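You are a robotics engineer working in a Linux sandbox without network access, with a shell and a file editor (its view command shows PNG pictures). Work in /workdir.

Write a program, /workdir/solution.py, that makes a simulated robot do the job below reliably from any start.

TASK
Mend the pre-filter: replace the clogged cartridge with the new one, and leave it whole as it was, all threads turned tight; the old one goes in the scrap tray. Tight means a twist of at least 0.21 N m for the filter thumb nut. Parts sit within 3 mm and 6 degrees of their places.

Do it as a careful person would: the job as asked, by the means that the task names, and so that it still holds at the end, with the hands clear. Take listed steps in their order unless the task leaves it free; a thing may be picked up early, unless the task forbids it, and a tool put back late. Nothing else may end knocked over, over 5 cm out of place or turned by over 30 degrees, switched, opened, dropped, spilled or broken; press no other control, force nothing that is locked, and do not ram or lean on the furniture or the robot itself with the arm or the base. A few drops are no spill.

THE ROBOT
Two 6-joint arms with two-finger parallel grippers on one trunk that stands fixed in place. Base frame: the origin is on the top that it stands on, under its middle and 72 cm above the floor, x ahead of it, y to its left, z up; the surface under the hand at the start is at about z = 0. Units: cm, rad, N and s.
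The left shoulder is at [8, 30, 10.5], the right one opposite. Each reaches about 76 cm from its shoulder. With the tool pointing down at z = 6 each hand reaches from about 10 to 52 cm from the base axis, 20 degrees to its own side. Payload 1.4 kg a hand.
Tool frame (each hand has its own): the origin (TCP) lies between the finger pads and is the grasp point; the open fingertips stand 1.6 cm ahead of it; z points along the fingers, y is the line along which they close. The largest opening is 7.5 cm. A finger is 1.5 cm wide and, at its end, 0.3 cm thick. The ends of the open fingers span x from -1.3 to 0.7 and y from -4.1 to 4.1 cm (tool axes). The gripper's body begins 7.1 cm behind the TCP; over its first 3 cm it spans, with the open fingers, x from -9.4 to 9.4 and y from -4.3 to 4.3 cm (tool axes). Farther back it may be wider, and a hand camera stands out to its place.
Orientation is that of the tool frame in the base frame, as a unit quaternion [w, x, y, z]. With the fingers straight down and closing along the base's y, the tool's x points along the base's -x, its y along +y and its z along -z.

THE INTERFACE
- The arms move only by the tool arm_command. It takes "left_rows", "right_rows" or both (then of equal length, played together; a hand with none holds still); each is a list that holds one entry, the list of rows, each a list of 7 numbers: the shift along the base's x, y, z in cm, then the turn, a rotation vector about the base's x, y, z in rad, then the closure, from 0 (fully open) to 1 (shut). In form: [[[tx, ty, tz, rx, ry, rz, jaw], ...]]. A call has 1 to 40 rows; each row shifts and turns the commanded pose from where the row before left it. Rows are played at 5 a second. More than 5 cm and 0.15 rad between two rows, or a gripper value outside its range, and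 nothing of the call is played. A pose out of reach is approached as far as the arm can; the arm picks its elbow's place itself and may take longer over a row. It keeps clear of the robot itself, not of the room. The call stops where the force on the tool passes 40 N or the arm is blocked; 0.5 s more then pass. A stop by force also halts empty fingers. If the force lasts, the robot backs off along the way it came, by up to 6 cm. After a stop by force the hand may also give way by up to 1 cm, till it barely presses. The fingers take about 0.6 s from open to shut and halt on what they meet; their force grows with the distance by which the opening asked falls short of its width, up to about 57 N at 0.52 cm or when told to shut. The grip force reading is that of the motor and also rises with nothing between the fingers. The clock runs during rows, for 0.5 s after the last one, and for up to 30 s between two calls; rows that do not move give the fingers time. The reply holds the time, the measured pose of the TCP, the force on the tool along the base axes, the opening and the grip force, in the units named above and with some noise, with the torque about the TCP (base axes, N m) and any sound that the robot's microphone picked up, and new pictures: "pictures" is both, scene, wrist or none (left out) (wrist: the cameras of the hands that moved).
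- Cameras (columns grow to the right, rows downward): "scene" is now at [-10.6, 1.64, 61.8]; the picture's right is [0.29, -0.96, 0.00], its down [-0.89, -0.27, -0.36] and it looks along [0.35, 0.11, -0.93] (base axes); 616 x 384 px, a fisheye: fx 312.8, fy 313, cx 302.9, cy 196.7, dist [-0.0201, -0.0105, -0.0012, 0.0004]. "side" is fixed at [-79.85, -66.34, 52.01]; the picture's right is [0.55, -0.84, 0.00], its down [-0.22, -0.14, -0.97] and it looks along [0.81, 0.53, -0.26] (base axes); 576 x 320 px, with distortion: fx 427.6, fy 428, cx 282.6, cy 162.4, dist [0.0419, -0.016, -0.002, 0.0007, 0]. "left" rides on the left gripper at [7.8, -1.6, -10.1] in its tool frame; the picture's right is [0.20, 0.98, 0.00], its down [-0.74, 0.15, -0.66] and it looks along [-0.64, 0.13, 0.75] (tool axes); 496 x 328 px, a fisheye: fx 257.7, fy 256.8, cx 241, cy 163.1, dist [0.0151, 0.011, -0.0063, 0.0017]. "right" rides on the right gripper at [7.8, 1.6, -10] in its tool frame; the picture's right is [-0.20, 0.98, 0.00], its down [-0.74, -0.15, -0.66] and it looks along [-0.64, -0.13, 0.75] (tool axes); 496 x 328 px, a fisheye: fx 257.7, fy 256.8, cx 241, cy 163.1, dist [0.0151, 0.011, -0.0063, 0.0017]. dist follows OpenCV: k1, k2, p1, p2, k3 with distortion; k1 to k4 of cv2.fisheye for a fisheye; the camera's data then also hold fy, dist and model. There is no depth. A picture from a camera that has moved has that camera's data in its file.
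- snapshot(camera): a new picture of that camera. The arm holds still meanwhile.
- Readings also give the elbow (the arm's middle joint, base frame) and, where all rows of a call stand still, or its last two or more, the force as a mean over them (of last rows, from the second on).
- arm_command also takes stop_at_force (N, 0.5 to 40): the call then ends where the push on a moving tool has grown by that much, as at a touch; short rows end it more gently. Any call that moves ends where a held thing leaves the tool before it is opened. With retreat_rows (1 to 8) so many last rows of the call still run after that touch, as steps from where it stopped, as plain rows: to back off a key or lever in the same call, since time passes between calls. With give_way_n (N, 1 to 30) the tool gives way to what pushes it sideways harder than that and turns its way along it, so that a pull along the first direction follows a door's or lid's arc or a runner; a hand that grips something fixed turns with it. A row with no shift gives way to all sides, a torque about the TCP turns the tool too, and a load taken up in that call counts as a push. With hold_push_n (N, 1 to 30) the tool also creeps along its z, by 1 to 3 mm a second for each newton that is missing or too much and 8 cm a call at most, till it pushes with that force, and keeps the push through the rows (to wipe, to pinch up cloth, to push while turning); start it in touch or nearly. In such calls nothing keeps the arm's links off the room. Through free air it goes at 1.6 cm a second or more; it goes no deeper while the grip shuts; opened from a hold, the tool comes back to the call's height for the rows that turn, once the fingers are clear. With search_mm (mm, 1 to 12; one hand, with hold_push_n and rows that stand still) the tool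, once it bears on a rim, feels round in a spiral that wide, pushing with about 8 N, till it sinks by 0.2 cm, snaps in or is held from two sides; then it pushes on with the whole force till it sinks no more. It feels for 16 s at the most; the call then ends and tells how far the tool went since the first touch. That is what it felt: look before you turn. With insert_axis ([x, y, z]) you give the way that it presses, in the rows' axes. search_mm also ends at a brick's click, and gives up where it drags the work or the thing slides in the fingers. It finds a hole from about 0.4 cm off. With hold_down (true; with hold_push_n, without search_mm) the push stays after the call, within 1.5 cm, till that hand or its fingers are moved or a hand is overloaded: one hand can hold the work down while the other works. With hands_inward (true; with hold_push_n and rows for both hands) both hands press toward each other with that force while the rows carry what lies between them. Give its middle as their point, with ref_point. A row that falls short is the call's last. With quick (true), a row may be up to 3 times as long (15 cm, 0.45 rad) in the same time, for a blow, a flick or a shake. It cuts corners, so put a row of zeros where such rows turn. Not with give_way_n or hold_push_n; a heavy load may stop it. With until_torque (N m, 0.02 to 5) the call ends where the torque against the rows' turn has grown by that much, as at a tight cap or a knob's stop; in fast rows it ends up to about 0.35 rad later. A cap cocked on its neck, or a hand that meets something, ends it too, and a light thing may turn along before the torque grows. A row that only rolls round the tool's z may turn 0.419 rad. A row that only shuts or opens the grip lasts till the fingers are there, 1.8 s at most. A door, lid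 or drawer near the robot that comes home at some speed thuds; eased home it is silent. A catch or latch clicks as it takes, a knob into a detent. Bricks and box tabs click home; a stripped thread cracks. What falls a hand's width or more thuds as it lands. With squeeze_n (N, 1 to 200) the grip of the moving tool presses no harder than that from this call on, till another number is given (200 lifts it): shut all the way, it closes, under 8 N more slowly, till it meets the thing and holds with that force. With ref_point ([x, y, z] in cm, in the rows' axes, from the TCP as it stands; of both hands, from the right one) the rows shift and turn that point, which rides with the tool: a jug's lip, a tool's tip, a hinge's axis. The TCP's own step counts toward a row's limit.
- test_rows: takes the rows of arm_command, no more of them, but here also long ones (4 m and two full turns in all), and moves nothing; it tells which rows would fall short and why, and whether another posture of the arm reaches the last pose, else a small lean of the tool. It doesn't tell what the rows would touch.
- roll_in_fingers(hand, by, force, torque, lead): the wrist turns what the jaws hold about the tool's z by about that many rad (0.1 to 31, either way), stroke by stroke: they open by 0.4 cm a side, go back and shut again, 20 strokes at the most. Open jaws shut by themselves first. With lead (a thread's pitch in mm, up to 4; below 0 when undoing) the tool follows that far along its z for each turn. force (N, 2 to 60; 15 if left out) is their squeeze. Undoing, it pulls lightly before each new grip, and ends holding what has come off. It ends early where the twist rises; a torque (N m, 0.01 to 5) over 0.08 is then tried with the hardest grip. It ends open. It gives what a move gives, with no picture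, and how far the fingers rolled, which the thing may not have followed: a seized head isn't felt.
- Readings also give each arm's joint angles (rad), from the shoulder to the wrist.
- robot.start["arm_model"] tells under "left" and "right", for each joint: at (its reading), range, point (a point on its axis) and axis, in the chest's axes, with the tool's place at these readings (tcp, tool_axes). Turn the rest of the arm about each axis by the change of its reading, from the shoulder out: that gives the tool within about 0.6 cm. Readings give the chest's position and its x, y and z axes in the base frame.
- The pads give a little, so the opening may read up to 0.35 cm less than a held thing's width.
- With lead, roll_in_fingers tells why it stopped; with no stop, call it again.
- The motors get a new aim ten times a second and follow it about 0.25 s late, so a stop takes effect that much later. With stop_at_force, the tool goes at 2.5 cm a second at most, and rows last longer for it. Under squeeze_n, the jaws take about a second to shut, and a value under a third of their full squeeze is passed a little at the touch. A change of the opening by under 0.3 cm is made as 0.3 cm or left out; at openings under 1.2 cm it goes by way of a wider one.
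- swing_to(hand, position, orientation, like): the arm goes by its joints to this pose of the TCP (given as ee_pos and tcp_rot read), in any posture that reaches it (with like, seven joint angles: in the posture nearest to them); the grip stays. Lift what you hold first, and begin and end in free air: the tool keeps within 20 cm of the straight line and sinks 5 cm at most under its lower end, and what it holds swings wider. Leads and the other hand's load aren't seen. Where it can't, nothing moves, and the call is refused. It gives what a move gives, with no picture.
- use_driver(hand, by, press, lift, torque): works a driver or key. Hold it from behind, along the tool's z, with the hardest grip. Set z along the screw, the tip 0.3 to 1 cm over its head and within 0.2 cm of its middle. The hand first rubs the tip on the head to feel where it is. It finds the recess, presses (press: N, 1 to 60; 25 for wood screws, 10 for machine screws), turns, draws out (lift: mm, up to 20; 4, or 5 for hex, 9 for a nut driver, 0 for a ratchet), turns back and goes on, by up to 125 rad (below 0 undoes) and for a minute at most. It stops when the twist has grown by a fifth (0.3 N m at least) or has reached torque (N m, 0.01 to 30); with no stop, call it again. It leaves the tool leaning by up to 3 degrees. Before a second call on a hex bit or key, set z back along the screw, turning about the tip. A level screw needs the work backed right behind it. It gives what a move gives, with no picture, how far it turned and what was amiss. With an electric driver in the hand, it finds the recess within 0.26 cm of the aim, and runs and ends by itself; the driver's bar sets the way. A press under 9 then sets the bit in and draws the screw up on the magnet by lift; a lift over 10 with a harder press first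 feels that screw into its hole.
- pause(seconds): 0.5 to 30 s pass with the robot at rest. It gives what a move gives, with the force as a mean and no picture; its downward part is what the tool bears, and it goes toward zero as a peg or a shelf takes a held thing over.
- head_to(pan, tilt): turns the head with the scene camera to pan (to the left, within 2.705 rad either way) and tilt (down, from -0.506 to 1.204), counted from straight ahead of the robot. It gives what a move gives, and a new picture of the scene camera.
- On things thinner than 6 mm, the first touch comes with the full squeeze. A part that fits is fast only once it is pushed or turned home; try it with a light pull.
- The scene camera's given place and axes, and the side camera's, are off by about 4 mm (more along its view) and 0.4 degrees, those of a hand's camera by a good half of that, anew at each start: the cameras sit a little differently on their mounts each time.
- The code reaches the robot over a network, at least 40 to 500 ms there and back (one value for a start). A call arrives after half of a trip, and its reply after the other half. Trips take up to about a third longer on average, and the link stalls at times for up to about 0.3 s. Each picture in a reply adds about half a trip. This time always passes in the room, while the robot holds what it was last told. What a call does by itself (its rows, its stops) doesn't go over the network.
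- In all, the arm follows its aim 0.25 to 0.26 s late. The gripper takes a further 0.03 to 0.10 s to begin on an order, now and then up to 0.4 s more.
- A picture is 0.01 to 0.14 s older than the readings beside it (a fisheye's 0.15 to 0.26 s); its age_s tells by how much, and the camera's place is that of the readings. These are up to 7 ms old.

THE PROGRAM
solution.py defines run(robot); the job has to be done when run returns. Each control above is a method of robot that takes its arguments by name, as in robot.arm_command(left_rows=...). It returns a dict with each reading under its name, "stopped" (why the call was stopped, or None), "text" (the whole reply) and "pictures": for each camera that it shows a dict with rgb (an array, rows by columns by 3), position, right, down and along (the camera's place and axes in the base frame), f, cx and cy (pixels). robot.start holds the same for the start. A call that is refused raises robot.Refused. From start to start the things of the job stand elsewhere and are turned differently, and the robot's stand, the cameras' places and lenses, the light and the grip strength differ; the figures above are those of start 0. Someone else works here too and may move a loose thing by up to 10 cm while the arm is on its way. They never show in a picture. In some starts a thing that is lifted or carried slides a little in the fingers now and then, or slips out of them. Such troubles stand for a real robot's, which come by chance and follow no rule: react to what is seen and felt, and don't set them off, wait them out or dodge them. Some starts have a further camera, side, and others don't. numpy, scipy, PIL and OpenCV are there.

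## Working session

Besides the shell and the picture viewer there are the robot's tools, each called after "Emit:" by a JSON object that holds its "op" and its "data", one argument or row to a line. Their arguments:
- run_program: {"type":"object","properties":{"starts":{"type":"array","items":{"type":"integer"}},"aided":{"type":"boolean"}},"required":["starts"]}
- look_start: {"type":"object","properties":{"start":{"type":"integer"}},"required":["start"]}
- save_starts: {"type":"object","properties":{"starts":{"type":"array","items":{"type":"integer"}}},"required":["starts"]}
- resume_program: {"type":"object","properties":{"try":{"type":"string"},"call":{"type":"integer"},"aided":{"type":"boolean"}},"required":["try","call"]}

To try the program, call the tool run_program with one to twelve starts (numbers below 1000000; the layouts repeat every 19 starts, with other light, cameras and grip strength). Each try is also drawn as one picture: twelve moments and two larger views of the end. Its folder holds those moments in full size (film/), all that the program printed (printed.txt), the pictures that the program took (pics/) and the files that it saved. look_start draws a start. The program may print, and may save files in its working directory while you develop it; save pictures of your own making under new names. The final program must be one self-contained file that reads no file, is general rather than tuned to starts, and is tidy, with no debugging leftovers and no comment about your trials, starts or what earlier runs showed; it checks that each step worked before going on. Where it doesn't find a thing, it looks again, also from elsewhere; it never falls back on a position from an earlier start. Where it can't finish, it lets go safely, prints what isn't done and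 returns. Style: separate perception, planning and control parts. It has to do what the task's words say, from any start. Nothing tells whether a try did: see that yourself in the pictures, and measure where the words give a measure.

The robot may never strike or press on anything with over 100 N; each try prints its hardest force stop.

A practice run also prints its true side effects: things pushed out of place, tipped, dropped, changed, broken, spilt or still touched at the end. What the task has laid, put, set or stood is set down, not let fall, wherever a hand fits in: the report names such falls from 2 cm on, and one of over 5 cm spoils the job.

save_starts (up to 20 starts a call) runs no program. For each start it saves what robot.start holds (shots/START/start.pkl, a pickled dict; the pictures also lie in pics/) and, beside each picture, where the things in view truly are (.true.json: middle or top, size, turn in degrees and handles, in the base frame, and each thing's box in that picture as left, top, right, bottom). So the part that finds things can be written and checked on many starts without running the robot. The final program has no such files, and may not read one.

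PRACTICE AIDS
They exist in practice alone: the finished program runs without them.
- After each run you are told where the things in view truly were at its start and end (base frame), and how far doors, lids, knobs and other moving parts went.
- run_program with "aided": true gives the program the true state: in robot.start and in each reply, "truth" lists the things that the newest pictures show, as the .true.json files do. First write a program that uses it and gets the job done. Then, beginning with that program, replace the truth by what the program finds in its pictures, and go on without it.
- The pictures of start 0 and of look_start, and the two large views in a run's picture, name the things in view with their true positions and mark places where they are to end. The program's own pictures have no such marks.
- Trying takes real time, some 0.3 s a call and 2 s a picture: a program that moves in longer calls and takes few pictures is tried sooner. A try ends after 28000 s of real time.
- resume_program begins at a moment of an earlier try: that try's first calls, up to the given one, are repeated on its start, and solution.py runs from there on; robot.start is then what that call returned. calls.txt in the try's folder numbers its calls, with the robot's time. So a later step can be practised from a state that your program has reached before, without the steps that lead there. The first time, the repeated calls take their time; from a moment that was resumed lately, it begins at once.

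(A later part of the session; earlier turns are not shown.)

Emit:
{"op": "run_program", "data": {
  "starts": [20,23,25,26,28,29,30,34,35],
  "aided": true
}}

```text
start 20: the program ran to its end; ended at 1014 s after 546 calls; force stops 0; side effects: filter cover on the floor; picture: runs/015_start20/film.png
truly, at the start (base frame, cm): water filter base middle [19.3, -18.1, 6.6], turned -123.0 degrees; new cartridge middle [18.0, 4.0, 3.5], turned -109.0 degrees; filter barrel middle [19.3, -18.1, 6.6], turned -123.0 degrees; filter cover middle [19.3, -18.1, 10.3], turned -123.0 degrees; filter thumb nut middle [19.3, -18.1, 11.7], turned -123.0 degrees; rod cap middle [19.3, -18.1, 13.3], turned -123.0 degrees; clogged cartridge middle [19.3, -18.1, 6.0], turned -123.0 degrees; scrap tray top [20.5, -40.0, 0.4], turned -90.0 degrees; water filter leaflet middle [41.0, -20.2, 13.3], turned -93.0 degrees; scrap tray middle [20.5, -40.0, 1.3], turned -90.0 degrees; blue cartridge tray middle [18.0, 4.0, 1.1], turned -109.0 degrees; odds and ends drawer middle [67.7, -28.8, 30.4], slid to 0.0 (shut 0.0, open 9.0); rubber bands drawer middle [67.7, -19.6, 30.4], slid to 0.0 (shut 0.0, open 9.0); spare batteries drawer middle [67.7, -28.8, 37.0], slid to 0.0 (shut 0.0, open 9.0)
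truly, at the end (base frame, cm): water filter base middle [19.3, -18.1, 6.6], turned -123.0 degrees; new cartridge middle [19.3, -18.2, 6.0], turned -116.0 degrees; cartridge seal middle [19.3, -18.1, 9.6], turned -122.0 degrees; filter barrel middle [19.4, -18.1, 6.6], turned -124.0 degrees; filter cover middle [-108.1, -28.1, -71.2], turned 162.0 degrees; filter thumb nut middle [10.8, -55.3, 0.6], turned -160.0 degrees; rod cap middle [21.2, -52.9, 0.9], turned 167.0 degrees; clogged cartridge middle [19.5, -39.2, 3.4], turned -170.0 degrees; scrap tray top [20.5, -40.0, 0.4], turned -90.0 degrees; scrap tray middle [20.5, -40.0, 1.3], turned -90.0 degrees; water filter leaflet middle [41.1, -19.8, 13.3], turned -93.0 degrees
truly, parts that move: odds and ends drawer slides from 0 (shut) to 90 (open) mm: 0 at the start, 0 to 0 on the way, 0 at the end; rubber bands drawer slides from 0 (shut) to 90 (open) mm: 0 at the start, 0 to 0 on the way, 0 at the end; spare batteries drawer slides from 0 (shut) to 90 (open) mm: 0 at the start, 0 to 0 on the way, 0 at the end; hose washers drawer slides from 0 (shut) to 90 (open) mm: 0 at the start, 0 to 0 on the way, 0 at the end
    #491 fit r12.0 d [ 0.06 -0.03 -0.07] s0.55 n117
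      #494 fit r12.0 d [ 0.19 -0.05  0.08] s0.59 n109
!! #494 t=937.4 TROUBLE the filter was not found
== #495 t=937.4 recover 
      #496 t=940.3 snapshot  taken
   #504 t=958.6 feel [  1.14 -55.43   4.09] -3.60 0.40 -> True moved [  3.35  -2.39 -13.66] F [-0.5, -1.6, 8.4] w 5.66
   #507 t=962.0 release  -> None ['new', 'sea', 'bar'] [  1.44 -55.78   0.23]
   #507 t=962.0 recover  -> None ['new', 'sea', 'bar'] {'cap': array([ 21.95, -53.11,   0.08]), 'thu': array([ 11.4 , -55.65,   0.16]), 'clo': array([ 20.11, -39.19,   0.75]), 'cov': array([  1.44, -55.78,   0.23])}
== #508 t=962.0 mount cover
      #510 fit r2.5 d [ 0.13 -0.01 -0.02] s0.92 n72
   #510 t=966.9 locate_part cover -> None [  1.57 -55.79   0.21] vs truth(rel) [-2.3  -8.52  2.13] mm tilt 0
   grip cover pitch 0.10 turn 0.00 from [  1.57 -55.79   0.21] to [ 19.9  -17.74   9.6 ]
   #518 t=974.8 settle [  1.57 -55.79   2.76] 0.12 -> None err [ 2.54  0.78 -1.57]
   #519 t=976.7 shut 30.00 -> None w 5.66
   #520 t=979.0 pick cover ([ 19.9  -17.74   9.6 ] 4.30) -> None [ 0.12 -0.01  2.39] w 5.66
      #522 t=982.0 arm_command stopped in row 6 (right hand): the held thing left the tool; the commanded pose is now the measured one heard: thud stopped in row 6 (right hand): the held thing left the tool; the commanded pose is now the measured one
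!! #523 t=982.8 TROUBLE the part slipped out of the fingers
== #524 t=982.8 recover 
   #525 t=985.3 recover  -> None ['new', 'sea', 'bar'] {'cap': array([ 21.95, -53.11,   0.08]), 'thu': array([ 11.4 , -55.65,   0.16]), 'clo': array([ 20.11, -39.19,   0.75]), 'cov': array([  2.44, -55.57,   0.  ])}
== #526 t=985.3 mount cover
      #528 fit r2.5 d [0. 0. 0.] s0.00 n0
      #528 fit r12.0 d [0. 0. 0.] s0.00 n0
      #531 fit r12.0 d [0. 0. 0.] s0.00 n0
      #534 fit r12.0 d [0. 0. 0.] s0.00 n0
      #537 fit r12.0 d [0. 0. 0.] s0.00 n0
      #540 fit r12.0 d [0. 0. 0.] s0.00 n0
      #543 fit r12.0 d [0. 0. 0.] s0.00 n0
!! #543 t=1009.2 TROUBLE the cover was not found
Could not put on the cover: the cover was not found.
Not done: put on the cover; put on the thumb nut; tighten the thumb nut; put on the cap; check the filter
== #544 t=1009.2 leave 
== #544 t=1009.2 recover 
   #545 t=1011.5 recover  -> None ['new', 'sea', 'bar'] {'cap': array([ 21.95, -53.11,   0.08]), 'thu': array([ 11.4 , -55.65,   0.16]), 'clo': array([ 20.11, -39.19,   0.75]), 'cov': array([  2.44, -55.57,   0.  ])}
calls 547 time 1014.0

start 23: the program ran to its end; ended at 994 s after 598 calls; force stops 0; side effects: none; picture: runs/015_start23/film.png
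truly, at the start (base frame, cm): water filter base middle [24.0, 31.3, 6.6], turned 154.0 degrees; new cartridge middle [12.1, 5.8, 3.5], turned 77.0 degrees; cartridge seal middle [24.0, 31.3, 9.6], turned 154.0 degrees; filter barrel middle [24.0, 31.3, 6.6], turned 154.0 degrees; filter cover middle [24.0, 31.3, 10.3], turned 154.0 degrees; filter thumb nut middle [24.0, 31.3, 11.7], turned 154.0 degrees; rod cap middle [24.0, 31.3, 13.3], turned 154.0 degrees; clogged cartridge middle [24.0, 31.3, 6.0], turned 154.0 degrees; scrap tray top [9.5, 50.0, 0.4], turned 90.0 degrees; blue cartridge tray middle [12.1, 5.8, 1.1], turned 77.0 degrees; scrap tray middle [9.5, 50.0, 1.3], turned 90.0 degrees
truly, at the end (base frame, cm): water filter base middle [24.0, 31.2, 6.6], turned 154.0 degrees; new cartridge middle [23.9, 31.3, 6.0], turned 162.0 degrees; cartridge seal middle [23.9, 31.3, 9.6], turned 156.0 degrees; filter barrel middle [23.9, 31.3, 6.6], turned 155.0 degrees; filter cover middle [23.9, 31.2, 10.3], turned 155.0 degrees; filter thumb nut middle [24.0, 31.2, 11.7], turned -148.0 degrees; rod cap middle [24.0, 31.2, 13.3], turned 156.0 degrees; clogged cartridge middle [9.0, 48.8, 3.4], turned -130.0 degrees; scrap tray top [9.5, 50.0, 0.4], turned 90.0 degrees; scrap tray middle [9.5, 50.0, 1.3], turned 90.0 degrees; water filter leaflet middle [-14.7, 31.6, 13.3], turned 82.0 degrees
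.7 reach_nut  -> (0.09 -1.66 1.84) 
      #537 t=919.3 arm_command stopped in row 3 (left hand): the torque grew by the amount asked; the commanded pose is now the measured one stopped in row 3 (left hand): the torque grew by the amount asked; the commanded pose is now the measured one
      stroke t=920.1 [24.02 32.36 12.85] w 2.79 T 0.19
      stroke t=922.3 [24.16 31.82 12.85] w 4.59 T 0.06
   #542 t=924.8 settle [24.16 31.71 12.95] 0.08 -> None err [-0.15  1.02 -0.88]
   #548 t=931.1 shut 50 -> None w 2.7
   #554 t=937.2 tighten 1.74 0.44 -> (True 0.17) 0 -5 0 0 -4 -3 -9 19 6 0 -2 -3 2 1 2 2 4 -2 18 28 24 34 33 32
== #557 t=939.2 mount cap
      #559 fit r2.5 d [-0.06 -0.04 -0.08] s0.92 n26
   #559 t=944.4 locate_part cap -> None [25.42 48.69 -0.01] vs truth(rel) [-1.43  0.82 -0.06] mm tilt 0
   grip cap pitch 0.00 turn 0.00 from [25.42 48.69 -0.01] to [24.16 31.71 12.4 ]
   #567 t=952.0 settle [25.42 48.69  2.04] 0.12 -> None err [-1.39  1.46 -0.59]
   #568 t=953.8 shut 30.00 -> None w 1.68
   #569 t=956.0 pick cap ([24.16 31.71 12.4 ] 1.50) -> None [-0.    0.    1.99] w 1.68
      #572 fit r2.5 d [-0.05 -0.08  0.08] s0.69 n138
   #572 t=961.5 locate_filter  -> None [24.15 31.7   0.  ] true [24.  31.2  0. ]
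   #575 t=964.7 feel [24.15 31.7  15.89] -0.10 1.00 -> False moved [ 1.47  0.51 -1.14] F [0.3, 0.1, 2.2] w 1.68
      #576 peck level -1.3 off [1.14 3.68] drift [0.6  0.16] F [2.4, 0.9, 8.1] w 1.68
      held fit d [-0.01  0.04 -0.04] s0.50 n28
   #578 t=969.8 measure_grasp 0.03 -> None [-0.    0.01  1.87] w 1.68 vs truth(rel) [-0.37 -0.27  0.88] mm tilt 1
      #579 peck level -5.5 off [-0.67  0.01] drift [-0.17  0.19] F [1.7, 0.6, 2.4] w 1.68
   #580 t=973.7 feel [24.09 31.68 14.42] -0.65 1.20 -> True moved [-0.26  0.16 -0.34] F [2.1, 0.5, 8.0] w 1.68
   #580 t=973.7 slide_down  -> None rest 1.2 off [-0.55 -0.04]
      #582 t=976.0 arm_command  heard: snap
   #586 t=980.7 release  -> None ['new', 'sea', 'bar', 'cov', 'thu', 'cap'] [ 8.87 49.27  0.46]
== #587 t=980.7 check 
      #589 fit r2.5 d [ 0.01 -0.05  0.02] s0.78 n176
   #589 t=983.1 locate_filter  -> None [24.13 31.69  0.  ] true [24.  31.2  0. ]
      #592 fit r0.5 d [-0.04  0.05 -0.02] s0.71 n74
      #595 fit r0.5 d [ 0.14  0.05 -0.18] s0.83 n34
The filter is whole and tight, with the new cartridge in it.
== #596 t=988.1 leave 
== #596 t=988.1 recover 
   #597 t=990.2 recover  -> None ['new', 'sea', 'bar', 'cov', 'thu', 'cap'] {'clo': array([ 8.87, 49.27,  0.46])}
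calls 599 time 993.9

start 25: the program ran to its end; ended at 500 s after 449 calls; force stops 0; side effects: none; picture: runs/015_start25/film.png
truly, at the start (base frame, cm): water filter base middle [9.6, 14.1, 6.6], turned -82.0 degrees; new cartridge middle [19.8, 29.8, 3.5], turned -89.0 degrees; cartridge seal middle [9.6, 14.1, 9.6], turned -82.0 degrees; filter barrel middle [9.6, 14.1, 6.6], turned -82.0 degrees; filter cover middle [9.6, 14.1, 10.3], turned -82.0 degrees; filter thumb nut middle [9.6, 14.1, 11.7], turned -82.0 degrees; rod cap middle [9.6, 14.1, 13.3], turned -82.0 degrees; clogged cartridge middle [9.6, 14.1, 6.0], turned -82.0 degrees; scrap tray top [23.0, -18.9, 0.4], turned -87.0 degrees; scrap tray middle [23.0, -18.9, 1.3], turned -87.0 degrees; blue cartridge tray middle [19.8, 29.8, 1.1], turned -89.0 degrees; water filter leaflet middle [48.1, -5.1, 13.3], turned -92.0 degrees; flat batteries drawer middle [67.7, 18.8, 30.4], slid to 0.0 (shut 0.0, open 9.0); coat buttons drawer middle [67.7, 18.8, 37.0], slid to 0.0 (shut 0.0, open 9.0); spare pegs drawer middle [67.7, 9.6, 30.4], slid to 0.0 (shut 0.0, open 9.0); tap washers drawer middle [67.7, 9.6, 37.0], slid to 0.0 (shut 0.0, open 9.0)
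truly, at the end (base frame, cm): water filter base middle [9.6, 14.1, 6.6], turned -82.0 degrees; new cartridge middle [19.8, 29.8, 3.5], turned -89.0 degrees; cartridge seal middle [13.7, -2.0, 0.6], turned -83.0 degrees; filter barrel middle [32.5, 37.8, 3.6], turned 10.0 degrees; filter cover middle [23.5, 4.6, 0.8], turned -61.0 degrees; filter thumb nut middle [31.9, 23.5, 0.6], turned 86.0 degrees; rod cap middle [26.5, 14.3, 0.9], turned -45.0 degrees; clogged cartridge middle [22.0, -17.9, 3.4], turned -102.0 degrees; scrap tray top [23.0, -18.9, 0.4], turned -87.0 degrees; blue cartridge tray middle [19.8, 29.8, 1.1], turned -89.0 degrees; scrap tray middle [23.0, -18.9, 1.3], turned -87.0 degrees
truly, parts that move: flat batteries drawer slides from 0 (shut) to 90 (open) mm: 0 at the start, 0 to 0 on the way, 0 at the end; coat buttons drawer slides from 0 (shut) to 90 (open) mm: 0 at the start, 0 to 0 on the way, 0 at the end; spare pegs drawer slides from 0 (shut) to 90 (open) mm: 0 at the start, 0 to 0 on the way, 0 at the end; tap washers drawer slides from 0 (shut) to 90 (open) mm: 0 at the start, 0 to 0 on the way, 0 at the end
ld fall short: row 5, 6, 19, 20, 21, 22, 23, 24 (row 5: joint 4 at its end (1 is at the shoulder); short by 0.4 cm and 0.0 rad; another p
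      #437 t=462.2 test_rows  left hand would fall short: row 5, 6, 7 (row 5: joint 4 at its end (1 is at the shoulder); short by 0.4 cm and 0.0 rad; another posture of the arm rea
      #438 t=462.2 test_rows  left hand would fall short: row 5 (row 5: joint 4 at its end (1 is at the shoulder); short by 0.4 cm and 0.0 rad; another posture of the arm reaches t
      #439 t=462.2 test_rows  left hand would fall short: row 5 (row 5: joint 4 at its end (1 is at the shoulder); short by 0.4 cm and 0.0 rad; another posture of the arm reaches t
      #440 t=462.2 test_rows  left hand would fall short: row 5, 6 (row 5: joint 4 at its end (1 is at the shoulder); short by 0.4 cm and 0.0 rad; another posture of the arm reache
      #441 t=462.2 test_rows  left hand would fall short: row 5, 6 (row 5: joint 4 at its end (1 is at the shoulder); short by 0.4 cm and 0.0 rad; another posture of the arm reache
      #442 t=462.2 test_rows  left hand would fall short: row 5, 6 (row 5: joint 4 at its end (1 is at the shoulder); short by 0.4 cm and 0.0 rad; another posture of the arm reache
      #443 t=462.2 test_rows  left hand would fall short: row 5, 6 (row 5: joint 4 at its end (1 is at the shoulder); short by 0.4 cm and 0.0 rad; another posture of the arm reache
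      #444 t=462.2 test_rows  left hand would fall short: row 5, 7 (row 5: joint 4 at its end (1 is at the shoulder); short by 0.4 cm and 0.0 rad; another posture of the arm reache
      #445 t=462.2 test_rows  left hand would fall short: row 5, 7 (row 5: joint 4 at its end (1 is at the shoulder); short by 0.4 cm and 0.0 rad; another posture of the arm reache
!! #445 t=462.2 TROUBLE the clogged cartridge was not found
Could not put the clogged cartridge in the scrap tray: the clogged cartridge was not found.
Not done: put the clogged cartridge in the scrap tray; put on the new cartridge; put on the seal; put on the barrel; put on the cover; put on the thumb nut; tighten the thumb nut; put on the cap; check the filter
== #446 t=462.2 leave 
== #446 t=462.2 recover 
   #447 t=488.6 recover  -> None [] {'new': array([20.11, 29.65,  0.5 ]), 'cap': array([26.86, 14.35, -0.2 ]), 'thu': array([32.31, 23.74, -0.27]), 'cov': array([23.8 ,  4.53, -0.13]), 'bar': array([32.83, 38.11, -0.21]), 'sea': array([13.97, -2.11, -0.  ]), 'clo': array([ 22.39, -17.91,   0.46])}
calls 450 time 499.8

start 26: the program ran to its end; ended at 910 s after 553 calls; force stops 0; side effects: none; picture: runs/015_start26/film.png
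truly, at the start (base frame, cm): water filter base middle [18.2, -4.3, 6.6], turned -136.0 degrees; new cartridge middle [16.5, 19.3, 3.5], turned -82.0 degrees; filter barrel middle [18.2, -4.3, 6.6], turned -136.0 degrees; filter cover middle [18.2, -4.3, 10.3], turned -136.0 degrees; filter thumb nut middle [18.2, -4.3, 11.7], turned -136.0 degrees; rod cap middle [18.2, -4.3, 13.3], turned -136.0 degrees; clogged cartridge middle [18.2, -4.3, 6.0], turned -136.0 degrees; scrap tray top [21.7, -24.3, 0.4], turned -85.0 degrees; scrap tray middle [21.7, -24.3, 1.3], turned -85.0 degrees; water filter leaflet middle [42.1, -5.6, 13.3], turned -94.0 degrees; blue cartridge tray middle [16.5, 19.3, 1.1], turned -82.0 degrees; flat batteries drawer middle [67.7, 13.8, 30.4], slid to 0.0 (shut 0.0, open 9.0); white linen tray middle [49.5, -39.0, -18.2], turned -90.0 degrees; coat buttons drawer middle [67.7, 13.8, 37.0], slid to 0.0 (shut 0.0, open 9.0); spare pegs drawer middle [67.7, 4.6, 30.4], slid to 0.0 (shut 0.0, open 9.0); odds and ends drawer middle [67.7, -13.8, 30.4], slid to 0.0 (shut 0.0, open 9.0)
truly, at the end (base frame, cm): water filter base middle [18.2, -4.3, 6.6], turned -136.0 degrees; new cartridge middle [18.2, -4.2, 6.0], turned -95.0 degrees; filter barrel middle [18.2, -4.3, 6.6], turned -137.0 degrees; filter cover middle [18.2, -4.3, 10.3], turned -153.0 degrees; filter thumb nut middle [18.2, -4.3, 11.7], turned -101.0 degrees; rod cap middle [18.2, -4.3, 13.3], turned -136.0 degrees; clogged cartridge middle [20.6, -26.1, 3.4], turned 146.0 degrees; scrap tray top [21.7, -24.3, 0.4], turned -85.0 degrees; scrap tray middle [21.7, -24.3, 1.3], turned -85.0 degrees; blue cartridge tray middle [16.4, 19.3, 1.1], turned -82.0 degrees
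truly, parts that move: flat batteries drawer slides from 0 (shut) to 90 (open) mm: 0 at the start, 0 to 0 on the way, 0 at the end; coat buttons drawer slides from 0 (shut) to 90 (open) mm: 0 at the start, 0 to 0 on the way, 0 at the end; spare pegs drawer slides from 0 (shut) to 90 (open) mm: 0 at the start, 0 to 0 on the way, 0 at the end; odds and ends drawer slides from 0 (shut) to 90 (open) mm: 0 at the start, 0 to 0 on the way, 0 at the end
o [18.73 -4.56 12.4 ]
   #505 t=836.1 settle [ 32.51 -35.49   2.02] 0.12 -> None err [-2.29 -0.88 -2.51]
      #508 fit r2.5 d [-0.   -0.08 -0.01] s0.94 n26
   #508 t=840.8 locate_part cap -> None [ 32.5  -35.56  -0.04] vs truth(rel) [ 1.77 -4.06 -0.42] mm tilt 0
   grip cap pitch 0.10 turn 0.00 from [ 32.5  -35.56  -0.04] to [18.73 -4.56 12.4 ]
   #514 t=846.3 settle [ 32.5  -35.56   2.01] 0.12 -> None err [ 0.31 -1.04 -0.07]
   #515 t=848.3 shut 30.00 -> None w 1.68
   #516 t=850.5 pick cap ([18.73 -4.56 12.4 ] 1.50) -> None [ 0.27 -0.    2.  ] w 1.68
      #519 fit r2.5 d [ 0.07  0.02 -0.06] s0.89 n158
   #519 t=856.4 locate_filter  -> None [18.76 -4.55  0.  ] true [18.2 -4.3  0. ]
   #522 t=859.3 feel [18.79 -4.49 15.92] -0.10 1.00 -> False moved [ 0.68 -0.5  -0.44] F [2.5, 2.4, 1.3] w 1.68
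      #523 peck level -1.3 off [1.08 3.83] drift [0.57 0.24] F [1.9, 3.3, 6.9] w 1.68
      held fit d [ 0.22  0.06 -0.12] s0.87 n26
   #525 t=864.3 measure_grasp 0.03 -> None [0.24 0.   1.89] w 1.68 vs truth(rel) [-1.15  0.15  0.57] mm tilt 0
      #526 peck level -0.3 off [ 0.29 -0.41] drift [ 0.53 -0.2 ] F [1.5, 2.2, 5.7] w 1.68
      #527 peck level -0.0 off [1.25 0.41] drift [ 0.71 -0.34] F [2.2, 2.6, 6.2] w 1.68
      #528 peck level -2.4 off [-1.08  0.34] drift [ 0.45 -0.28] F [0.3, 1.6, 1.9] w 1.68
      #529 peck level 0.1 off [0.31 0.14] drift [ 0.76 -1.36] F [3.3, 2.8, 4.6] w 1.67
      #530 peck level -0.1 off [ 0.57 -0.71] drift [-0.61 -0.55] F [1.7, 3.6, 6.4] w 1.67
      #531 peck level -0.1 off [ 1.58 -1.55] drift [-0.67 -1.82] F [2.7, 1.6, 7.0] w 1.67
      #532 peck level -5.5 off [-1.13  1.32] drift [-1.09 -1.39] F [3.2, 2.5, 2.6] w 1.67
   #533 t=886.6 feel [18.54 -4.4  14.45] -0.65 1.20 -> True moved [ 0.61 -1.7  -0.24] F [1.6, 3.2, 5.0] w 1.67
   #533 t=886.6 slide_down  -> None rest 1.2 off [-1.74 -0.34]
      #537 t=891.1 arm_command  heard: snap
   #541 t=895.6 release  -> None ['new', 'sea', 'bar', 'cov', 'thu', 'cap'] [ 21.04 -26.52   0.68]
== #542 t=895.6 check 
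      #544 fit r2.5 d [-0.06  0.02 -0.02] s0.88 n170
   #544 t=897.9 locate_filter  -> None [18.71 -4.55  0.  ] true [18.2 -4.3  0. ]
      #547 fit r0.5 d [-0.01 -0.01 -0.02] s0.83 n73
      #550 fit r0.5 d [-0.03  0.03 -0.06] s0.80 n34
The filter is whole and tight, with the new cartridge in it.
== #551 t=902.5 leave 
== #551 t=902.5 recover 
   #552 t=904.6 recover  -> None ['new', 'sea', 'bar', 'cov', 'thu', 'cap'] {'clo': array([ 21.04, -26.52,   0.68])}
calls 554 time 910.2

start 28: the program ran to its end; ended at 962 s after 539 calls; force stops 0; side effects: none; picture: runs/015_start28/film.png
truly, at the start (base frame, cm): water filter base middle [15.4, 13.5, 6.6], turned -53.0 degrees; new cartridge middle [19.6, 39.1, 3.5], turned -100.0 degrees; filter barrel middle [15.4, 13.5, 6.6], turned -53.0 degrees; filter cover middle [15.4, 13.5, 10.3], turned -53.0 degrees; filter thumb nut middle [15.4, 13.5, 11.7], turned -53.0 degrees; rod cap middle [15.4, 13.5, 13.3], turned -53.0 degrees; clogged cartridge middle [15.4, 13.5, 6.0], turned -53.0 degrees; scrap tray top [21.6, -9.1, 0.4], turned -84.0 degrees; blue cartridge tray middle [19.6, 39.1, 1.1], turned -100.0 degrees; water filter leaflet middle [48.1, 6.7, 13.3], turned -71.0 degrees; scrap tray middle [21.6, -9.1, 1.3], turned -84.0 degrees; flat batteries drawer middle [67.7, 28.8, 30.4], slid to 0.0 (shut 0.0, open 9.0); spare pegs drawer middle [67.7, 19.6, 30.4], slid to 0.0 (shut 0.0, open 9.0); coat buttons drawer middle [67.7, 28.8, 37.0], slid to 0.0 (shut 0.0, open 9.0); rubber bands drawer middle [67.7, 10.4, 30.4], slid to 0.0 (shut 0.0, open 9.0); tap washers drawer middle [67.7, 19.6, 37.0], slid to 0.0 (shut 0.0, open 9.0)
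truly, at the end (base frame, cm): water filter base middle [15.4, 13.4, 6.6], turned -46.0 degrees; new cartridge middle [15.4, 13.5, 6.0], turned 141.0 degrees; filter barrel middle [15.4, 13.4, 6.6], turned -47.0 degrees; filter cover middle [15.4, 13.4, 10.3], turned -51.0 degrees; filter thumb nut middle [15.4, 13.4, 11.7], turned -170.0 degrees; rod cap middle [15.4, 13.4, 13.3], turned -51.0 degrees; clogged cartridge middle [20.8, -7.8, 3.4], turned -54.0 degrees; scrap tray top [21.6, -9.1, 0.4], turned -84.0 degrees; blue cartridge tray middle [19.6, 39.1, 1.1], turned -100.0 degrees
truly, parts that move: flat batteries drawer slides from 0 (shut) to 90 (open) mm: 0 at the start, 0 to 0 on the way, 0 at the end; spare pegs drawer slides from 0 (shut) to 90 (open) mm: 0 at the start, 0 to 0 on the way, 0 at the end; coat buttons drawer slides from 0 (shut) to 90 (open) mm: 0 at the start, 0 to 0 on the way, 0 at the end; rubber bands drawer slides from 0 (shut) to 90 (open) mm: 0 at the start, 0 to 0 on the way, 0 at the end; tap washers drawer slides from 0 (shut) to 90 (open) mm: 0 at the start, 0 to 0 on the way, 0 at the end
 11 (left hand): the torque grew by the amount asked; the commanded pose is now the measured one
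      stroke t=866.0 [15.74 13.49 12.89] w 2.94 T 0.1
      stroke t=868.7 [15.18 13.35 12.83] w 4.64 T -0.05
   #477 t=871.5 settle [15.51 13.29 12.95] 0.08 -> None err [-4.11  2.58 -0.4 ]
   #483 t=879.0 shut 50 -> None w 2.73
   #493 t=890.2 tighten -2.64 -0.70 -> (True -1.08) -3 0 -11 10 -5 6 5 5 5 3 6 6 7 17 28 26 33 32 34 34 35 33 36 38
== #496 t=892.6 mount cap
      #498 fit r2.5 d [-0.12  0.04 -0.02] s0.97 n25
   #498 t=898.7 locate_part cap -> None [32.13 30.99 -0.18] vs truth(rel) [ 3.21 -0.99 -1.83] mm tilt 0
   grip cap pitch 0.10 turn 0.00 from [32.13 30.99 -0.18] to [15.51 13.29 12.4 ]
   #506 t=907.0 settle [32.13 30.99  1.87] 0.12 -> None err [-2.9  -1.09 -0.2 ]
   #507 t=909.0 shut 30.00 -> None w 1.72
   #508 t=911.3 pick cap ([15.51 13.29 12.4 ] 1.50) -> None [0.02 0.   1.96] w 1.72
      #511 fit r2.5 d [-0.   -0.05 -0.02] s0.86 n127
   #511 t=917.7 locate_filter  -> None [15.52 13.29  0.  ] true [15.4 13.4  0. ]
   #514 t=921.4 feel [15.44 13.44 15.85] -0.10 1.00 -> False moved [-1.66  0.77  0.5 ] F [0.8, -1.7, 1.4] w 1.72
      #515 peck level -6.0 off [-1.82 -0.04] drift [-1.99 -3.43] F [2.0, -1.5, 3.4] w 1.72
      #516 peck level -0.5 off [-1.31 -6.88] drift [-1.83 -3.3 ] F [0.5, 0.1, 9.5] w 1.72
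      held fit d [ 1.   -0.07 -0.1 ] s0.88 n27
   #518 t=930.3 measure_grasp 0.03 -> None [-0.08 -0.    1.94] w 1.72 vs truth(rel) [-0.41  0.4   0.39] mm tilt 1
      #519 peck level -0.2 off [1.51 0.41] drift [-0.67 -2.85] F [2.0, -0.5, 7.7] w 1.72
      #520 peck level -5.5 off [-1.25  0.11] drift [-2.23 -2.69] F [2.0, -1.6, 3.5] w 1.72
   #521 t=937.6 feel [15.69 13.6  14.47] -0.65 1.20 -> True moved [-3.5   0.66 -0.23] F [1.5, -0.7, 6.4] w 1.72
   #521 t=937.6 slide_down  -> None rest 1.3 off [-0.48  1.06]
      #523 t=940.1 arm_command  heard: snap
   #527 t=945.2 release  -> None ['new', 'sea', 'bar', 'cov', 'thu', 'cap'] [20.54 -8.15  0.48]
== #528 t=945.2 check 
      #530 fit r2.5 d [-0.03  0.03 -0.02] s0.90 n159
   #530 t=947.9 locate_filter  -> None [15.51 13.31  0.  ] true [15.4 13.4  0. ]
      #533 fit r0.5 d [-0.01  0.04 -0.02] s0.81 n64
      #536 fit r0.5 d [ 0.06 -0.01 -0.08] s0.88 n32
The filter is whole and tight, with the new cartridge in it.
== #537 t=953.6 leave 
== #537 t=953.6 recover 
   #538 t=955.9 recover  -> None ['new', 'sea', 'bar', 'cov', 'thu', 'cap'] {'clo': array([20.54, -8.15,  0.48])}
calls 540 time 961.5

start 29: the program ran to its end; ended at 302 s after 155 calls; force stops 0; side effects: none; picture: runs/015_start29/film.png
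truly, at the start (base frame, cm): water filter base middle [15.0, 17.7, 6.6], turned -21.0 degrees; new cartridge middle [17.8, 44.0, 3.5], turned -71.0 degrees; filter barrel middle [15.0, 17.7, 6.6], turned -21.0 degrees; filter cover middle [15.0, 17.7, 10.3], turned -21.0 degrees; filter thumb nut middle [15.0, 17.7, 11.7], turned -21.0 degrees; rod cap middle [15.0, 17.7, 13.3], turned -21.0 degrees; clogged cartridge middle [15.0, 17.7, 6.0], turned -21.0 degrees; scrap tray top [20.5, 0.0, 0.4], turned -90.0 degrees; water filter leaflet middle [41.8, 23.3, 13.3], turned -81.0 degrees; blue cartridge tray middle [17.8, 44.0, 1.1], turned -71.0 degrees; scrap tray middle [20.5, 0.0, 1.3], turned -90.0 degrees; white linen tray middle [49.5, -14.0, -18.2], turned -90.0 degrees; massager frame middle [22.5, -14.0, -16.2], turned -90.0 degrees; spare pegs drawer middle [67.7, 29.6, 30.4], slid to 0.0 (shut 0.0, open 9.0); rubber bands drawer middle [67.7, 20.4, 30.4], slid to 0.0 (shut 0.0, open 9.0); flat batteries drawer middle [67.7, 38.8, 30.4], slid to 0.0 (shut 0.0, open 9.0)
truly, at the end (base frame, cm): water filter base middle [15.1, 17.7, 6.6], turned -14.0 degrees; new cartridge middle [17.8, 44.0, 3.5], turned -71.0 degrees; filter barrel middle [14.9, 17.7, 6.6], turned -15.0 degrees; filter cover middle [15.0, 17.7, 10.4], turned -16.0 degrees; filter thumb nut middle [15.1, 17.7, 12.3], turned -22.0 degrees; rod cap middle [9.8, 3.1, 0.9], turned -51.0 degrees; clogged cartridge middle [15.0, 17.7, 6.0], turned -14.0 degrees; scrap tray top [20.5, 0.0, 0.4], turned -90.0 degrees; blue cartridge tray middle [17.8, 44.0, 1.1], turned -71.0 degrees; water filter leaflet middle [41.8, 23.3, 13.3], turned -81.0 degrees
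truly, parts that move: spare pegs drawer slides from 0 (shut) to 90 (open) mm: 0 at the start, 0 to 0 on the way, 0 at the end; rubber bands drawer slides from 0 (shut) to 90 (open) mm: 0 at the start, 0 to 0 on the way, 0 at the end; flat batteries drawer slides from 0 (shut) to 90 (open) mm: 0 at the start, 0 to 0 on the way, 0 at the end; tap washers drawer slides from 0 (shut) to 90 (open) mm: 0 at the start, 0 to 0 on the way, 0 at the end
E the arm was stopped: stopped in row 9 (left hand): the held thing left the tool; the commanded pose is now the measured one
== #125 t=251.4 recover 
   #126 t=253.6 recover  -> None ['clo', 'sea', 'bar', 'cov', 'thu'] {'new': array([20.52, 43.56,  0.5 ]), 'cap': array([10.4 ,  3.32,  0.2 ])}
== #127 t=253.6 unscrew 
      #129 fit r2.5 d [-0.   -0.02 -0.02] s0.71 n164
   #129 t=259.2 locate_filter  -> None [15.73 18.16  0.  ] true [15.  17.8  0. ]
   #132 t=263.3 settle [15.73 18.16 13.55] 0.12 -> None err [-0.3   0.23 -0.28]
   #134 t=263.3 reach_nut  -> (-0.88 -2.23 0.47) 
      #137 t=271.5 arm_command stopped in row 10 (left hand): the held thing left the tool; the commanded pose is now the measured one stopped in row 10 (left hand): the held thing left the tool; the commanded pose is now the measured one
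!! #138 t=272.4 TROUBLE the arm was stopped: stopped in row 10 (left hand): the held thing left the tool; the commanded pose is now the measured one
== #139 t=272.4 recover 
   #140 t=274.8 recover  -> None ['clo', 'sea', 'bar', 'cov', 'thu'] {'new': array([20.52, 43.56,  0.5 ]), 'cap': array([10.4 ,  3.32,  0.2 ])}
== #141 t=274.8 unscrew 
      #143 fit r2.5 d [-0.09 -0.05 -0.02] s0.69 n164
   #143 t=280.8 locate_filter  -> None [15.69 18.16  0.  ] true [15.  17.7  0. ]
   #146 t=284.8 settle [15.69 18.16 13.55] 0.12 -> None err [-0.3   0.54  1.01]
   #148 t=284.8 reach_nut  -> (-0.89 -2.24 0.46) 
      #151 t=292.6 arm_command stopped in row 9 (left hand): the held thing left the tool; the commanded pose is now the measured one stopped in row 9 (left hand): the held thing left the tool; the commanded pose is now the measured one
!! #152 t=293.5 TROUBLE the arm was stopped: stopped in row 9 (left hand): the held thing left the tool; the commanded pose is now the measured one
Could not undo the thumb nut: the arm was stopped: stopped in row 9 (left hand): the held thing left the tool; the commanded pose is now the measured one.
Not done: undo the thumb nut; take off the thumb nut; take off the cover; take off the barrel; take off the seal; put the clogged cartridge in the scrap tray; put on the new cartridge; put on the seal; put on the barrel; put on the cover; put on the thumb nut; tighten the thumb nut; put on the cap; check the filter
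== #153 t=293.5 leave 
== #153 t=293.5 recover 
   #154 t=296.1 recover  -> None ['clo', 'sea', 'bar', 'cov', 'thu'] {'new': array([20.52, 43.56,  0.5 ]), 'cap': array([10.4 ,  3.32,  0.2 ])}
calls 156 time 302.0

start 30: the program ran to its end; ended at 405 s after 230 calls; force stops 0; side effects: none; picture: runs/015_start30/film.png
truly, at the start (base frame, cm): water filter base middle [18.5, 1.8, 6.6], turned -95.0 degrees; new cartridge middle [19.9, 19.7, 3.5], turned -91.0 degrees; cartridge seal middle [18.5, 1.8, 9.6], turned -95.0 degrees; filter barrel middle [18.5, 1.8, 6.6], turned -95.0 degrees; filter cover middle [18.5, 1.8, 10.3], turned -95.0 degrees; filter thumb nut middle [18.5, 1.8, 11.7], turned -95.0 degrees; rod cap middle [18.5, 1.8, 13.3], turned -95.0 degrees; clogged cartridge middle [18.5, 1.8, 6.0], turned -95.0 degrees; scrap tray top [25.8, -28.5, 0.4], turned -99.0 degrees; water filter leaflet middle [49.1, -12.3, 13.3], turned -89.0 degrees; scrap tray middle [25.8, -28.5, 1.3], turned -99.0 degrees; blue cartridge tray middle [19.9, 19.7, 1.1], turned -91.0 degrees; odds and ends drawer middle [67.7, -18.8, 30.4], slid to 0.0 (shut 0.0, open 9.0); rubber bands drawer middle [67.7, -9.6, 30.4], slid to 0.0 (shut 0.0, open 9.0); rechargeable battery middle [64.2, 10.5, 31.5], turned 90.0 degrees; rechargeable battery middle [66.3, -20.5, 38.1], turned 90.0 degrees
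truly, at the end (base frame, cm): water filter base middle [18.5, 1.8, 6.6], turned -95.0 degrees; new cartridge middle [19.9, 19.7, 3.5], turned -91.0 degrees; cartridge seal middle [19.2, 45.9, 0.6], turned 28.0 degrees; filter barrel middle [30.3, 11.6, 3.6], turned -66.0 degrees; filter cover middle [27.9, 42.1, 0.8], turned -5.0 degrees; filter thumb nut middle [30.9, 32.2, 0.6], turned 53.0 degrees; rod cap middle [30.7, 21.6, 0.9], turned -22.0 degrees; clogged cartridge middle [18.5, 1.8, 6.0], turned -95.0 degrees; scrap tray top [25.8, -28.5, 0.4], turned -99.0 degrees; scrap tray middle [25.8, -28.5, 1.3], turned -99.0 degrees; blue cartridge tray middle [19.9, 19.7, 1.1], turned -91.0 degrees
truly, parts that move: odds and ends drawer slides from 0 (shut) to 90 (open) mm: 0 at the start, 0 to 0 on the way, 0 at the end; rubber bands drawer slides from 0 (shut) to 90 (open) mm: 0 at the start, 0 to 0 on the way, 0 at the end; spare batteries drawer slides from 0 (shut) to 90 (open) mm: 0 at the start, 0 to 0 on the way, 0 at the end; flat batteries drawer slides from 0 (shut) to 90 (open) mm: 0 at the start, 0 to 0 on the way, 0 at the end; spare pegs drawer slides from 0 (shut) to 90 (open) mm: 0 at the start, 0 to 0 on the way, 0 at the end
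20.56 46.79  0.27]
== #210 t=371.3 discard 
      #212 fit r2.5 d [-0.02  0.06 -0.02] s0.66 n138
   #212 t=378.7 locate_filter  -> None [18.95  1.63  0.  ] true [18.5  1.8  0. ]
!! #212 t=378.7 TROUBLE the arm cannot carry the clogged cartridge to its place
== #213 t=378.7 recover 
   #214 t=382.3 recover  -> None ['clo'] {'new': array([19.6 , 19.33,  0.5 ]), 'cap': array([31.67, 21.41, -0.07]), 'thu': array([31.93, 32.29,  0.02]), 'cov': array([28.9 , 42.36,  0.1 ]), 'bar': array([30.93, 11.46, -0.09]), 'sea': array([20.56, 46.79,  0.27])}
== #215 t=382.3 discard 
      #217 fit r2.5 d [-0.04  0.06 -0.06] s0.65 n139
   #217 t=384.9 locate_filter  -> None [18.92  1.64  0.  ] true [18.5  1.8  0. ]
!! #217 t=384.9 TROUBLE the arm cannot carry the clogged cartridge to its place
== #218 t=384.9 recover 
   #219 t=387.7 recover  -> None ['clo'] {'new': array([19.6 , 19.33,  0.5 ]), 'cap': array([31.67, 21.41, -0.07]), 'thu': array([31.93, 32.29,  0.02]), 'cov': array([28.9 , 42.36,  0.1 ]), 'bar': array([30.93, 11.46, -0.09]), 'sea': array([20.56, 46.79,  0.27])}
== #220 t=387.7 discard 
      #222 fit r2.5 d [-0.    0.08 -0.02] s0.64 n139
   #222 t=390.3 locate_filter  -> None [18.9   1.66  0.  ] true [18.5  1.8  0. ]
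!! #222 t=390.3 TROUBLE the arm cannot carry the clogged cartridge to its place
== #223 t=390.3 recover 
   #224 t=393.6 recover  -> None ['clo'] {'new': array([19.6 , 19.33,  0.5 ]), 'cap': array([31.67, 21.41, -0.07]), 'thu': array([31.93, 32.29,  0.02]), 'cov': array([28.9 , 42.36,  0.1 ]), 'bar': array([30.93, 11.46, -0.09]), 'sea': array([20.56, 46.79,  0.27])}
== #225 t=393.6 discard 
      #227 fit r2.5 d [ 0.04  0.07 -0.06] s0.64 n139
   #227 t=396.2 locate_filter  -> None [18.9   1.67  0.  ] true [18.5  1.8  0. ]
!! #227 t=396.2 TROUBLE the arm cannot carry the clogged cartridge to its place
Could not put the clogged cartridge in the scrap tray: the arm cannot carry the clogged cartridge to its place.
Not done: put the clogged cartridge in the scrap tray; put on the new cartridge; put on the seal; put on the barrel; put on the cover; put on the thumb nut; tighten the thumb nut; put on the cap; check the filter
== #228 t=396.2 leave 
== #228 t=396.2 recover 
   #229 t=399.5 recover  -> None ['clo'] {'new': array([19.6 , 19.33,  0.5 ]), 'cap': array([31.67, 21.41, -0.07]), 'thu': array([31.93, 32.29,  0.02]), 'cov': array([28.9 , 42.36,  0.1 ]), 'bar': array([30.93, 11.46, -0.09]), 'sea': array([20.56, 46.79,  0.27])}
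calls 231 time 405.2

start 34: the program ran to its end; ended at 710 s after 349 calls; force stops 0; side effects: none; picture: runs/015_start34/film.png
truly, at the start (base frame, cm): water filter base middle [17.0, -8.5, 6.6], turned -74.0 degrees; new cartridge middle [20.5, 25.0, 3.5], turned -90.0 degrees; filter barrel middle [17.0, -8.5, 6.6], turned -74.0 degrees; filter cover middle [17.0, -8.5, 10.3], turned -74.0 degrees; filter thumb nut middle [17.0, -8.5, 11.7], turned -74.0 degrees; rod cap middle [17.0, -8.5, 13.3], turned -74.0 degrees; clogged cartridge middle [17.0, -8.5, 6.0], turned -74.0 degrees; scrap tray top [21.9, -24.4, 0.4], turned -87.0 degrees; scrap tray middle [21.9, -24.4, 1.3], turned -87.0 degrees; blue cartridge tray middle [20.5, 25.0, 1.1], turned -90.0 degrees; water filter leaflet middle [44.8, -5.1, 13.3], turned -91.0 degrees; flat batteries drawer middle [67.7, 13.8, 30.4], slid to 0.0 (shut 0.0, open 9.0); coat buttons drawer middle [67.7, 13.8, 37.0], slid to 0.0 (shut 0.0, open 9.0); spare pegs drawer middle [67.7, 4.6, 30.4], slid to 0.0 (shut 0.0, open 9.0); odds and ends drawer middle [67.7, -13.8, 30.4], slid to 0.0 (shut 0.0, open 9.0); tap washers drawer middle [67.7, 4.6, 37.0], slid to 0.0 (shut 0.0, open 9.0)
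truly, at the end (base frame, cm): water filter base middle [17.0, -8.5, 6.6], turned -74.0 degrees; new cartridge middle [-1.3, -11.7, 3.0], turned -27.0 degrees; cartridge seal middle [36.1, -43.3, 0.6], turned -161.0 degrees; filter barrel middle [0.1, -49.1, 3.6], turned 118.0 degrees; filter cover middle [22.8, -51.0, 0.8], turned 171.0 degrees; filter thumb nut middle [27.9, -44.2, 0.6], turned -90.0 degrees; rod cap middle [32.7, -34.6, 0.9], turned -147.0 degrees; clogged cartridge middle [21.9, -26.0, 3.4], turned -102.0 degrees; scrap tray top [21.9, -24.4, 0.4], turned -87.0 degrees; scrap tray middle [21.9, -24.4, 1.3], turned -87.0 degrees; blue cartridge tray middle [20.5, 25.0, 1.1], turned -90.0 degrees
truly, parts that move: flat batteries drawer slides from 0 (shut) to 90 (open) mm: 0 at the start, 0 to 0 on the way, 0 at the end; coat buttons drawer slides from 0 (shut) to 90 (open) mm: 0 at the start, 0 to 0 on the way, 0 at the end; spare pegs drawer slides from 0 (shut) to 90 (open) mm: 0 at the start, 0 to 0 on the way, 0 at the end; odds and ends drawer slides from 0 (shut) to 90 (open) mm: 0 at the start, 0 to 0 on the way, 0 at the end; tap washers drawer slides from 0 (shut) to 90 (open) mm: 0 at the start, 0 to 0 on the way, 0 at the end
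hand out of reach, approached as far as the arm can: row 1 (row 1: the arm would meet the robot's body; short by 2.0 cm and 0.035 rad)
!! #335 t=690.4 TROUBLE the arm cannot get there
Could not put on the new cartridge: the arm cannot get there.
Not done: put on the new cartridge; put on the seal; put on the barrel; put on the cover; put on the thumb nut; tighten the thumb nut; put on the cap; check the filter
== #336 t=690.4 leave 
== #336 t=690.4 recover 
   #337 t=693.2 recover  -> None [] {'cap': array([ 32.86, -34.45,  -0.07]), 'thu': array([ 27.95, -44.15,   0.  ]), 'cov': array([ 22.94, -51.09,   0.04]), 'bar': array([ -0.19, -49.14,   0.99]), 'sea': array([ 36.29, -43.19,  -0.08]), 'clo': array([ 21.61, -25.78,   0.63]), 'new': array([ -1.8 , -11.11,   0.67])}
      #338 t=694.5 arm_command  right hand out of reach, approached as far as the arm can: row 1 (row 1: the arm would meet the robot's body; short by 2.0 cm and 0.035 rad)
!! #339 t=695.9 TROUBLE the arm cannot get there
== #340 t=695.9 recover 
   #341 t=698.7 recover  -> None [] {'cap': array([ 32.86, -34.45,  -0.07]), 'thu': array([ 27.95, -44.15,   0.  ]), 'cov': array([ 22.94, -51.09,   0.04]), 'bar': array([ -0.19, -49.14,   0.99]), 'sea': array([ 36.29, -43.19,  -0.08]), 'clo': array([ 21.61, -25.78,   0.63]), 'new': array([ -1.8 , -11.11,   0.67])}
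== #342 t=698.7 leave 
== #342 t=698.7 recover 
   #343 t=701.5 recover  -> None [] {'cap': array([ 32.86, -34.45,  -0.07]), 'thu': array([ 27.95, -44.15,   0.  ]), 'cov': array([ 22.94, -51.09,   0.04]), 'bar': array([ -0.19, -49.14,   0.99]), 'sea': array([ 36.29, -43.19,  -0.08]), 'clo': array([ 21.61, -25.78,   0.63]), 'new': array([ -1.8 , -11.11,   0.67])}
      #344 t=703.6 arm_command  right hand out of reach, approached as far as the arm can: row 5 (row 5: the arm would meet the robot's body; short by 1.4 cm and 0.14 rad)
!! #345 t=704.8 TROUBLE the arm cannot get there
== #346 t=704.8 recover 
      #346 t=706.0 arm_command  right hand out of reach, approached as far as the arm can: row 1 (row 1: the arm would meet the robot's body; short by 0.3 cm and 0.0 rad)
!! #347 t=707.3 TROUBLE the arm cannot get there
== #348 t=707.3 recover 
      #348 t=708.6 arm_command  right hand out of reach, approached as far as the arm can: row 1 (row 1: the arm would meet the robot's body; short by 0.4 cm and 0.0 rad)
!! #349 t=709.9 TROUBLE the arm cannot get there
The hand could not be taken away: the arm cannot get there.
calls 350 time 709.9

start 35: the program ran to its end; ended at 958 s after 531 calls; force stops 0; side effects: none; picture: runs/015_start35/film.png
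truly, at the start (base frame, cm): water filter base middle [17.3, 2.4, 6.6], turned -62.0 degrees; new cartridge middle [19.7, 25.1, 3.5], turned -93.0 degrees; filter barrel middle [17.3, 2.4, 6.6], turned -62.0 degrees; filter cover middle [17.3, 2.4, 10.3], turned -62.0 degrees; filter thumb nut middle [17.3, 2.4, 11.7], turned -62.0 degrees; rod cap middle [17.3, 2.4, 13.3], turned -62.0 degrees; clogged cartridge middle [17.3, 2.4, 6.0], turned -62.0 degrees; scrap tray top [23.2, -24.4, 0.4], turned -86.0 degrees; scrap tray middle [23.2, -24.4, 1.3], turned -86.0 degrees; blue cartridge tray middle [19.7, 25.1, 1.1], turned -93.0 degrees; water filter leaflet middle [46.1, -3.3, 13.3], turned -78.0 degrees; white linen tray middle [49.5, -39.0, -18.2], turned -90.0 degrees; odds and ends drawer middle [67.7, -13.8, 30.4], slid to 0.0 (shut 0.0, open 9.0); flat batteries drawer middle [67.7, 13.8, 30.4], slid to 0.0 (shut 0.0, open 9.0); spare batteries drawer middle [67.7, -13.8, 37.0], slid to 0.0 (shut 0.0, open 9.0); coat buttons drawer middle [67.7, 13.8, 37.0], slid to 0.0 (shut 0.0, open 9.0)
truly, at the end (base frame, cm): water filter base middle [17.3, 2.4, 6.6], turned -61.0 degrees; new cartridge middle [17.2, 2.4, 6.0], turned 179.0 degrees; filter barrel middle [17.3, 2.4, 6.6], turned -58.0 degrees; filter cover middle [17.3, 2.4, 10.3], turned -62.0 degrees; filter thumb nut middle [17.3, 2.4, 11.7], turned -167.0 degrees; rod cap middle [17.3, 2.4, 13.3], turned -53.0 degrees; clogged cartridge middle [22.5, -23.5, 3.4], turned -66.0 degrees; scrap tray top [23.2, -24.4, 0.4], turned -86.0 degrees; blue cartridge tray middle [19.6, 25.1, 1.1], turned -93.0 degrees; scrap tray middle [23.2, -24.4, 1.3], turned -86.0 degrees
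truly, parts that move: odds and ends drawer slides from 0 (shut) to 90 (open) mm: 0 at the start, 0 to 0 on the way, 0 at the end; flat batteries drawer slides from 0 (shut) to 90 (open) mm: 0 at the start, 0 to 0 on the way, 0 at the end; spare batteries drawer slides from 0 (shut) to 90 (open) mm: 0 at the start, 0 to 0 on the way, 0 at the end; coat buttons drawer slides from 0 (shut) to 90 (open) mm: 0 at the start, 0 to 0 on the way, 0 at the end; rubber bands drawer slides from 0 (shut) to 90 (open) mm: 0 at the start, 0 to 0 on the way, 0 at the end; spare pegs drawer slides from 0 (shut) to 90 (open) mm: 0 at the start, 0 to 0 on the way, 0 at the end
.06] w 2.86 T 0.18
      #468 t=865.6 arm_command stopped in row 4 (left hand): the torque grew by the amount asked; the commanded pose is now the measured one stopped in row 4 (left hand): the torque grew by the amount asked; the commanded pose is now the measured one
      stroke t=866.6 [18.17  2.45 13.02] w 2.95 T 0.19
      stroke t=868.5 [17.87  2.09 13.34] w 4.64 T 0.04
   #473 t=871.2 settle [18.16  2.43 12.95] 0.08 -> None err [-2.22 -3.04  2.81]
   #479 t=878.6 shut 50 -> None w 2.75
   #485 t=885.4 tighten -0.32 -0.81 -> (True -1.08) 7 -4 -6 18 -2 -8 -15 19 4 5 3 2 5 2 3 5 8 9 28 33 32 34 36 37
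== #488 t=887.7 mount cap
      #490 fit r2.5 d [-0.03  0.03 -0.05] s0.84 n26
   #490 t=893.7 locate_part cap -> None [32.25 23.54 -0.19] vs truth(rel) [-1.03  3.09 -1.91] mm tilt 0
   grip cap pitch 0.00 turn 0.00 from [32.25 23.54 -0.19] to [18.16  2.43 12.4 ]
   #498 t=902.0 settle [32.25 23.54  1.86] 0.12 -> None err [ 3.01 -2.4   1.3 ]
   #499 t=904.0 shut 30.00 -> None w 1.69
   #500 t=906.3 pick cap ([18.16  2.43 12.4 ] 1.50) -> None [ 0.49 -0.    2.25] w 1.69
      #503 fit r2.5 d [-0.09 -0.02 -0.02] s0.88 n141
   #503 t=912.2 locate_filter  -> None [18.16  2.44  0.  ] true [17.3  2.4  0. ]
   #506 t=918.5 feel [18.58  2.64 16.16] -0.10 1.00 -> False moved [-2.85 -0.64 -2.83] F [0.8, 0.0, 0.6] w 1.69
      #507 peck level -1.3 off [-0.7   1.51] drift [-0.74 -1.44] F [1.8, -1.8, 6.1] w 1.69
      held fit d [-1.6  -0.12 -0.11] s0.75 n31
   #509 t=923.9 measure_grasp 0.03 -> None [ 0.65 -0.02  2.13] w 1.69 vs truth(rel) [-0.66 -0.35  0.04] mm tilt 1
      #510 peck level -3.9 off [-0.53 -0.3 ] drift [-1.31 -1.58] F [1.1, -2.5, 1.3] w 1.69
   #511 t=928.0 feel [18.73  2.89 14.84] -0.81 1.20 -> True moved [-0.52 -1.86 -1.7 ] F [2.0, -2.3, 4.9] w 1.69
   #511 t=928.0 slide_down  -> None rest 1.4 off [-0.27 -0.52]
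      #515 t=933.1 arm_command  heard: snap
   #519 t=938.2 release  -> None ['new', 'sea', 'bar', 'cov', 'thu', 'cap'] [ 23.67 -23.43   0.66]
== #520 t=938.2 check 
      #522 fit r2.5 d [ 0.01  0.02 -0.02] s0.85 n171
   #522 t=943.9 locate_filter  -> None [18.16  2.44  0.  ] true [17.3  2.4  0. ]
      #525 fit r0.5 d [ 0.03  0.02 -0.05] s0.79 n71
      #528 fit r0.5 d [-0.    0.02 -0.05] s0.75 n34
The filter is whole and tight, with the new cartridge in it.
== #529 t=949.6 leave 
== #529 t=949.6 recover 
   #530 t=952.0 recover  -> None ['new', 'sea', 'bar', 'cov', 'thu', 'cap'] {'clo': array([ 23.67, -23.43,   0.66])}
calls 532 time 958.0
```

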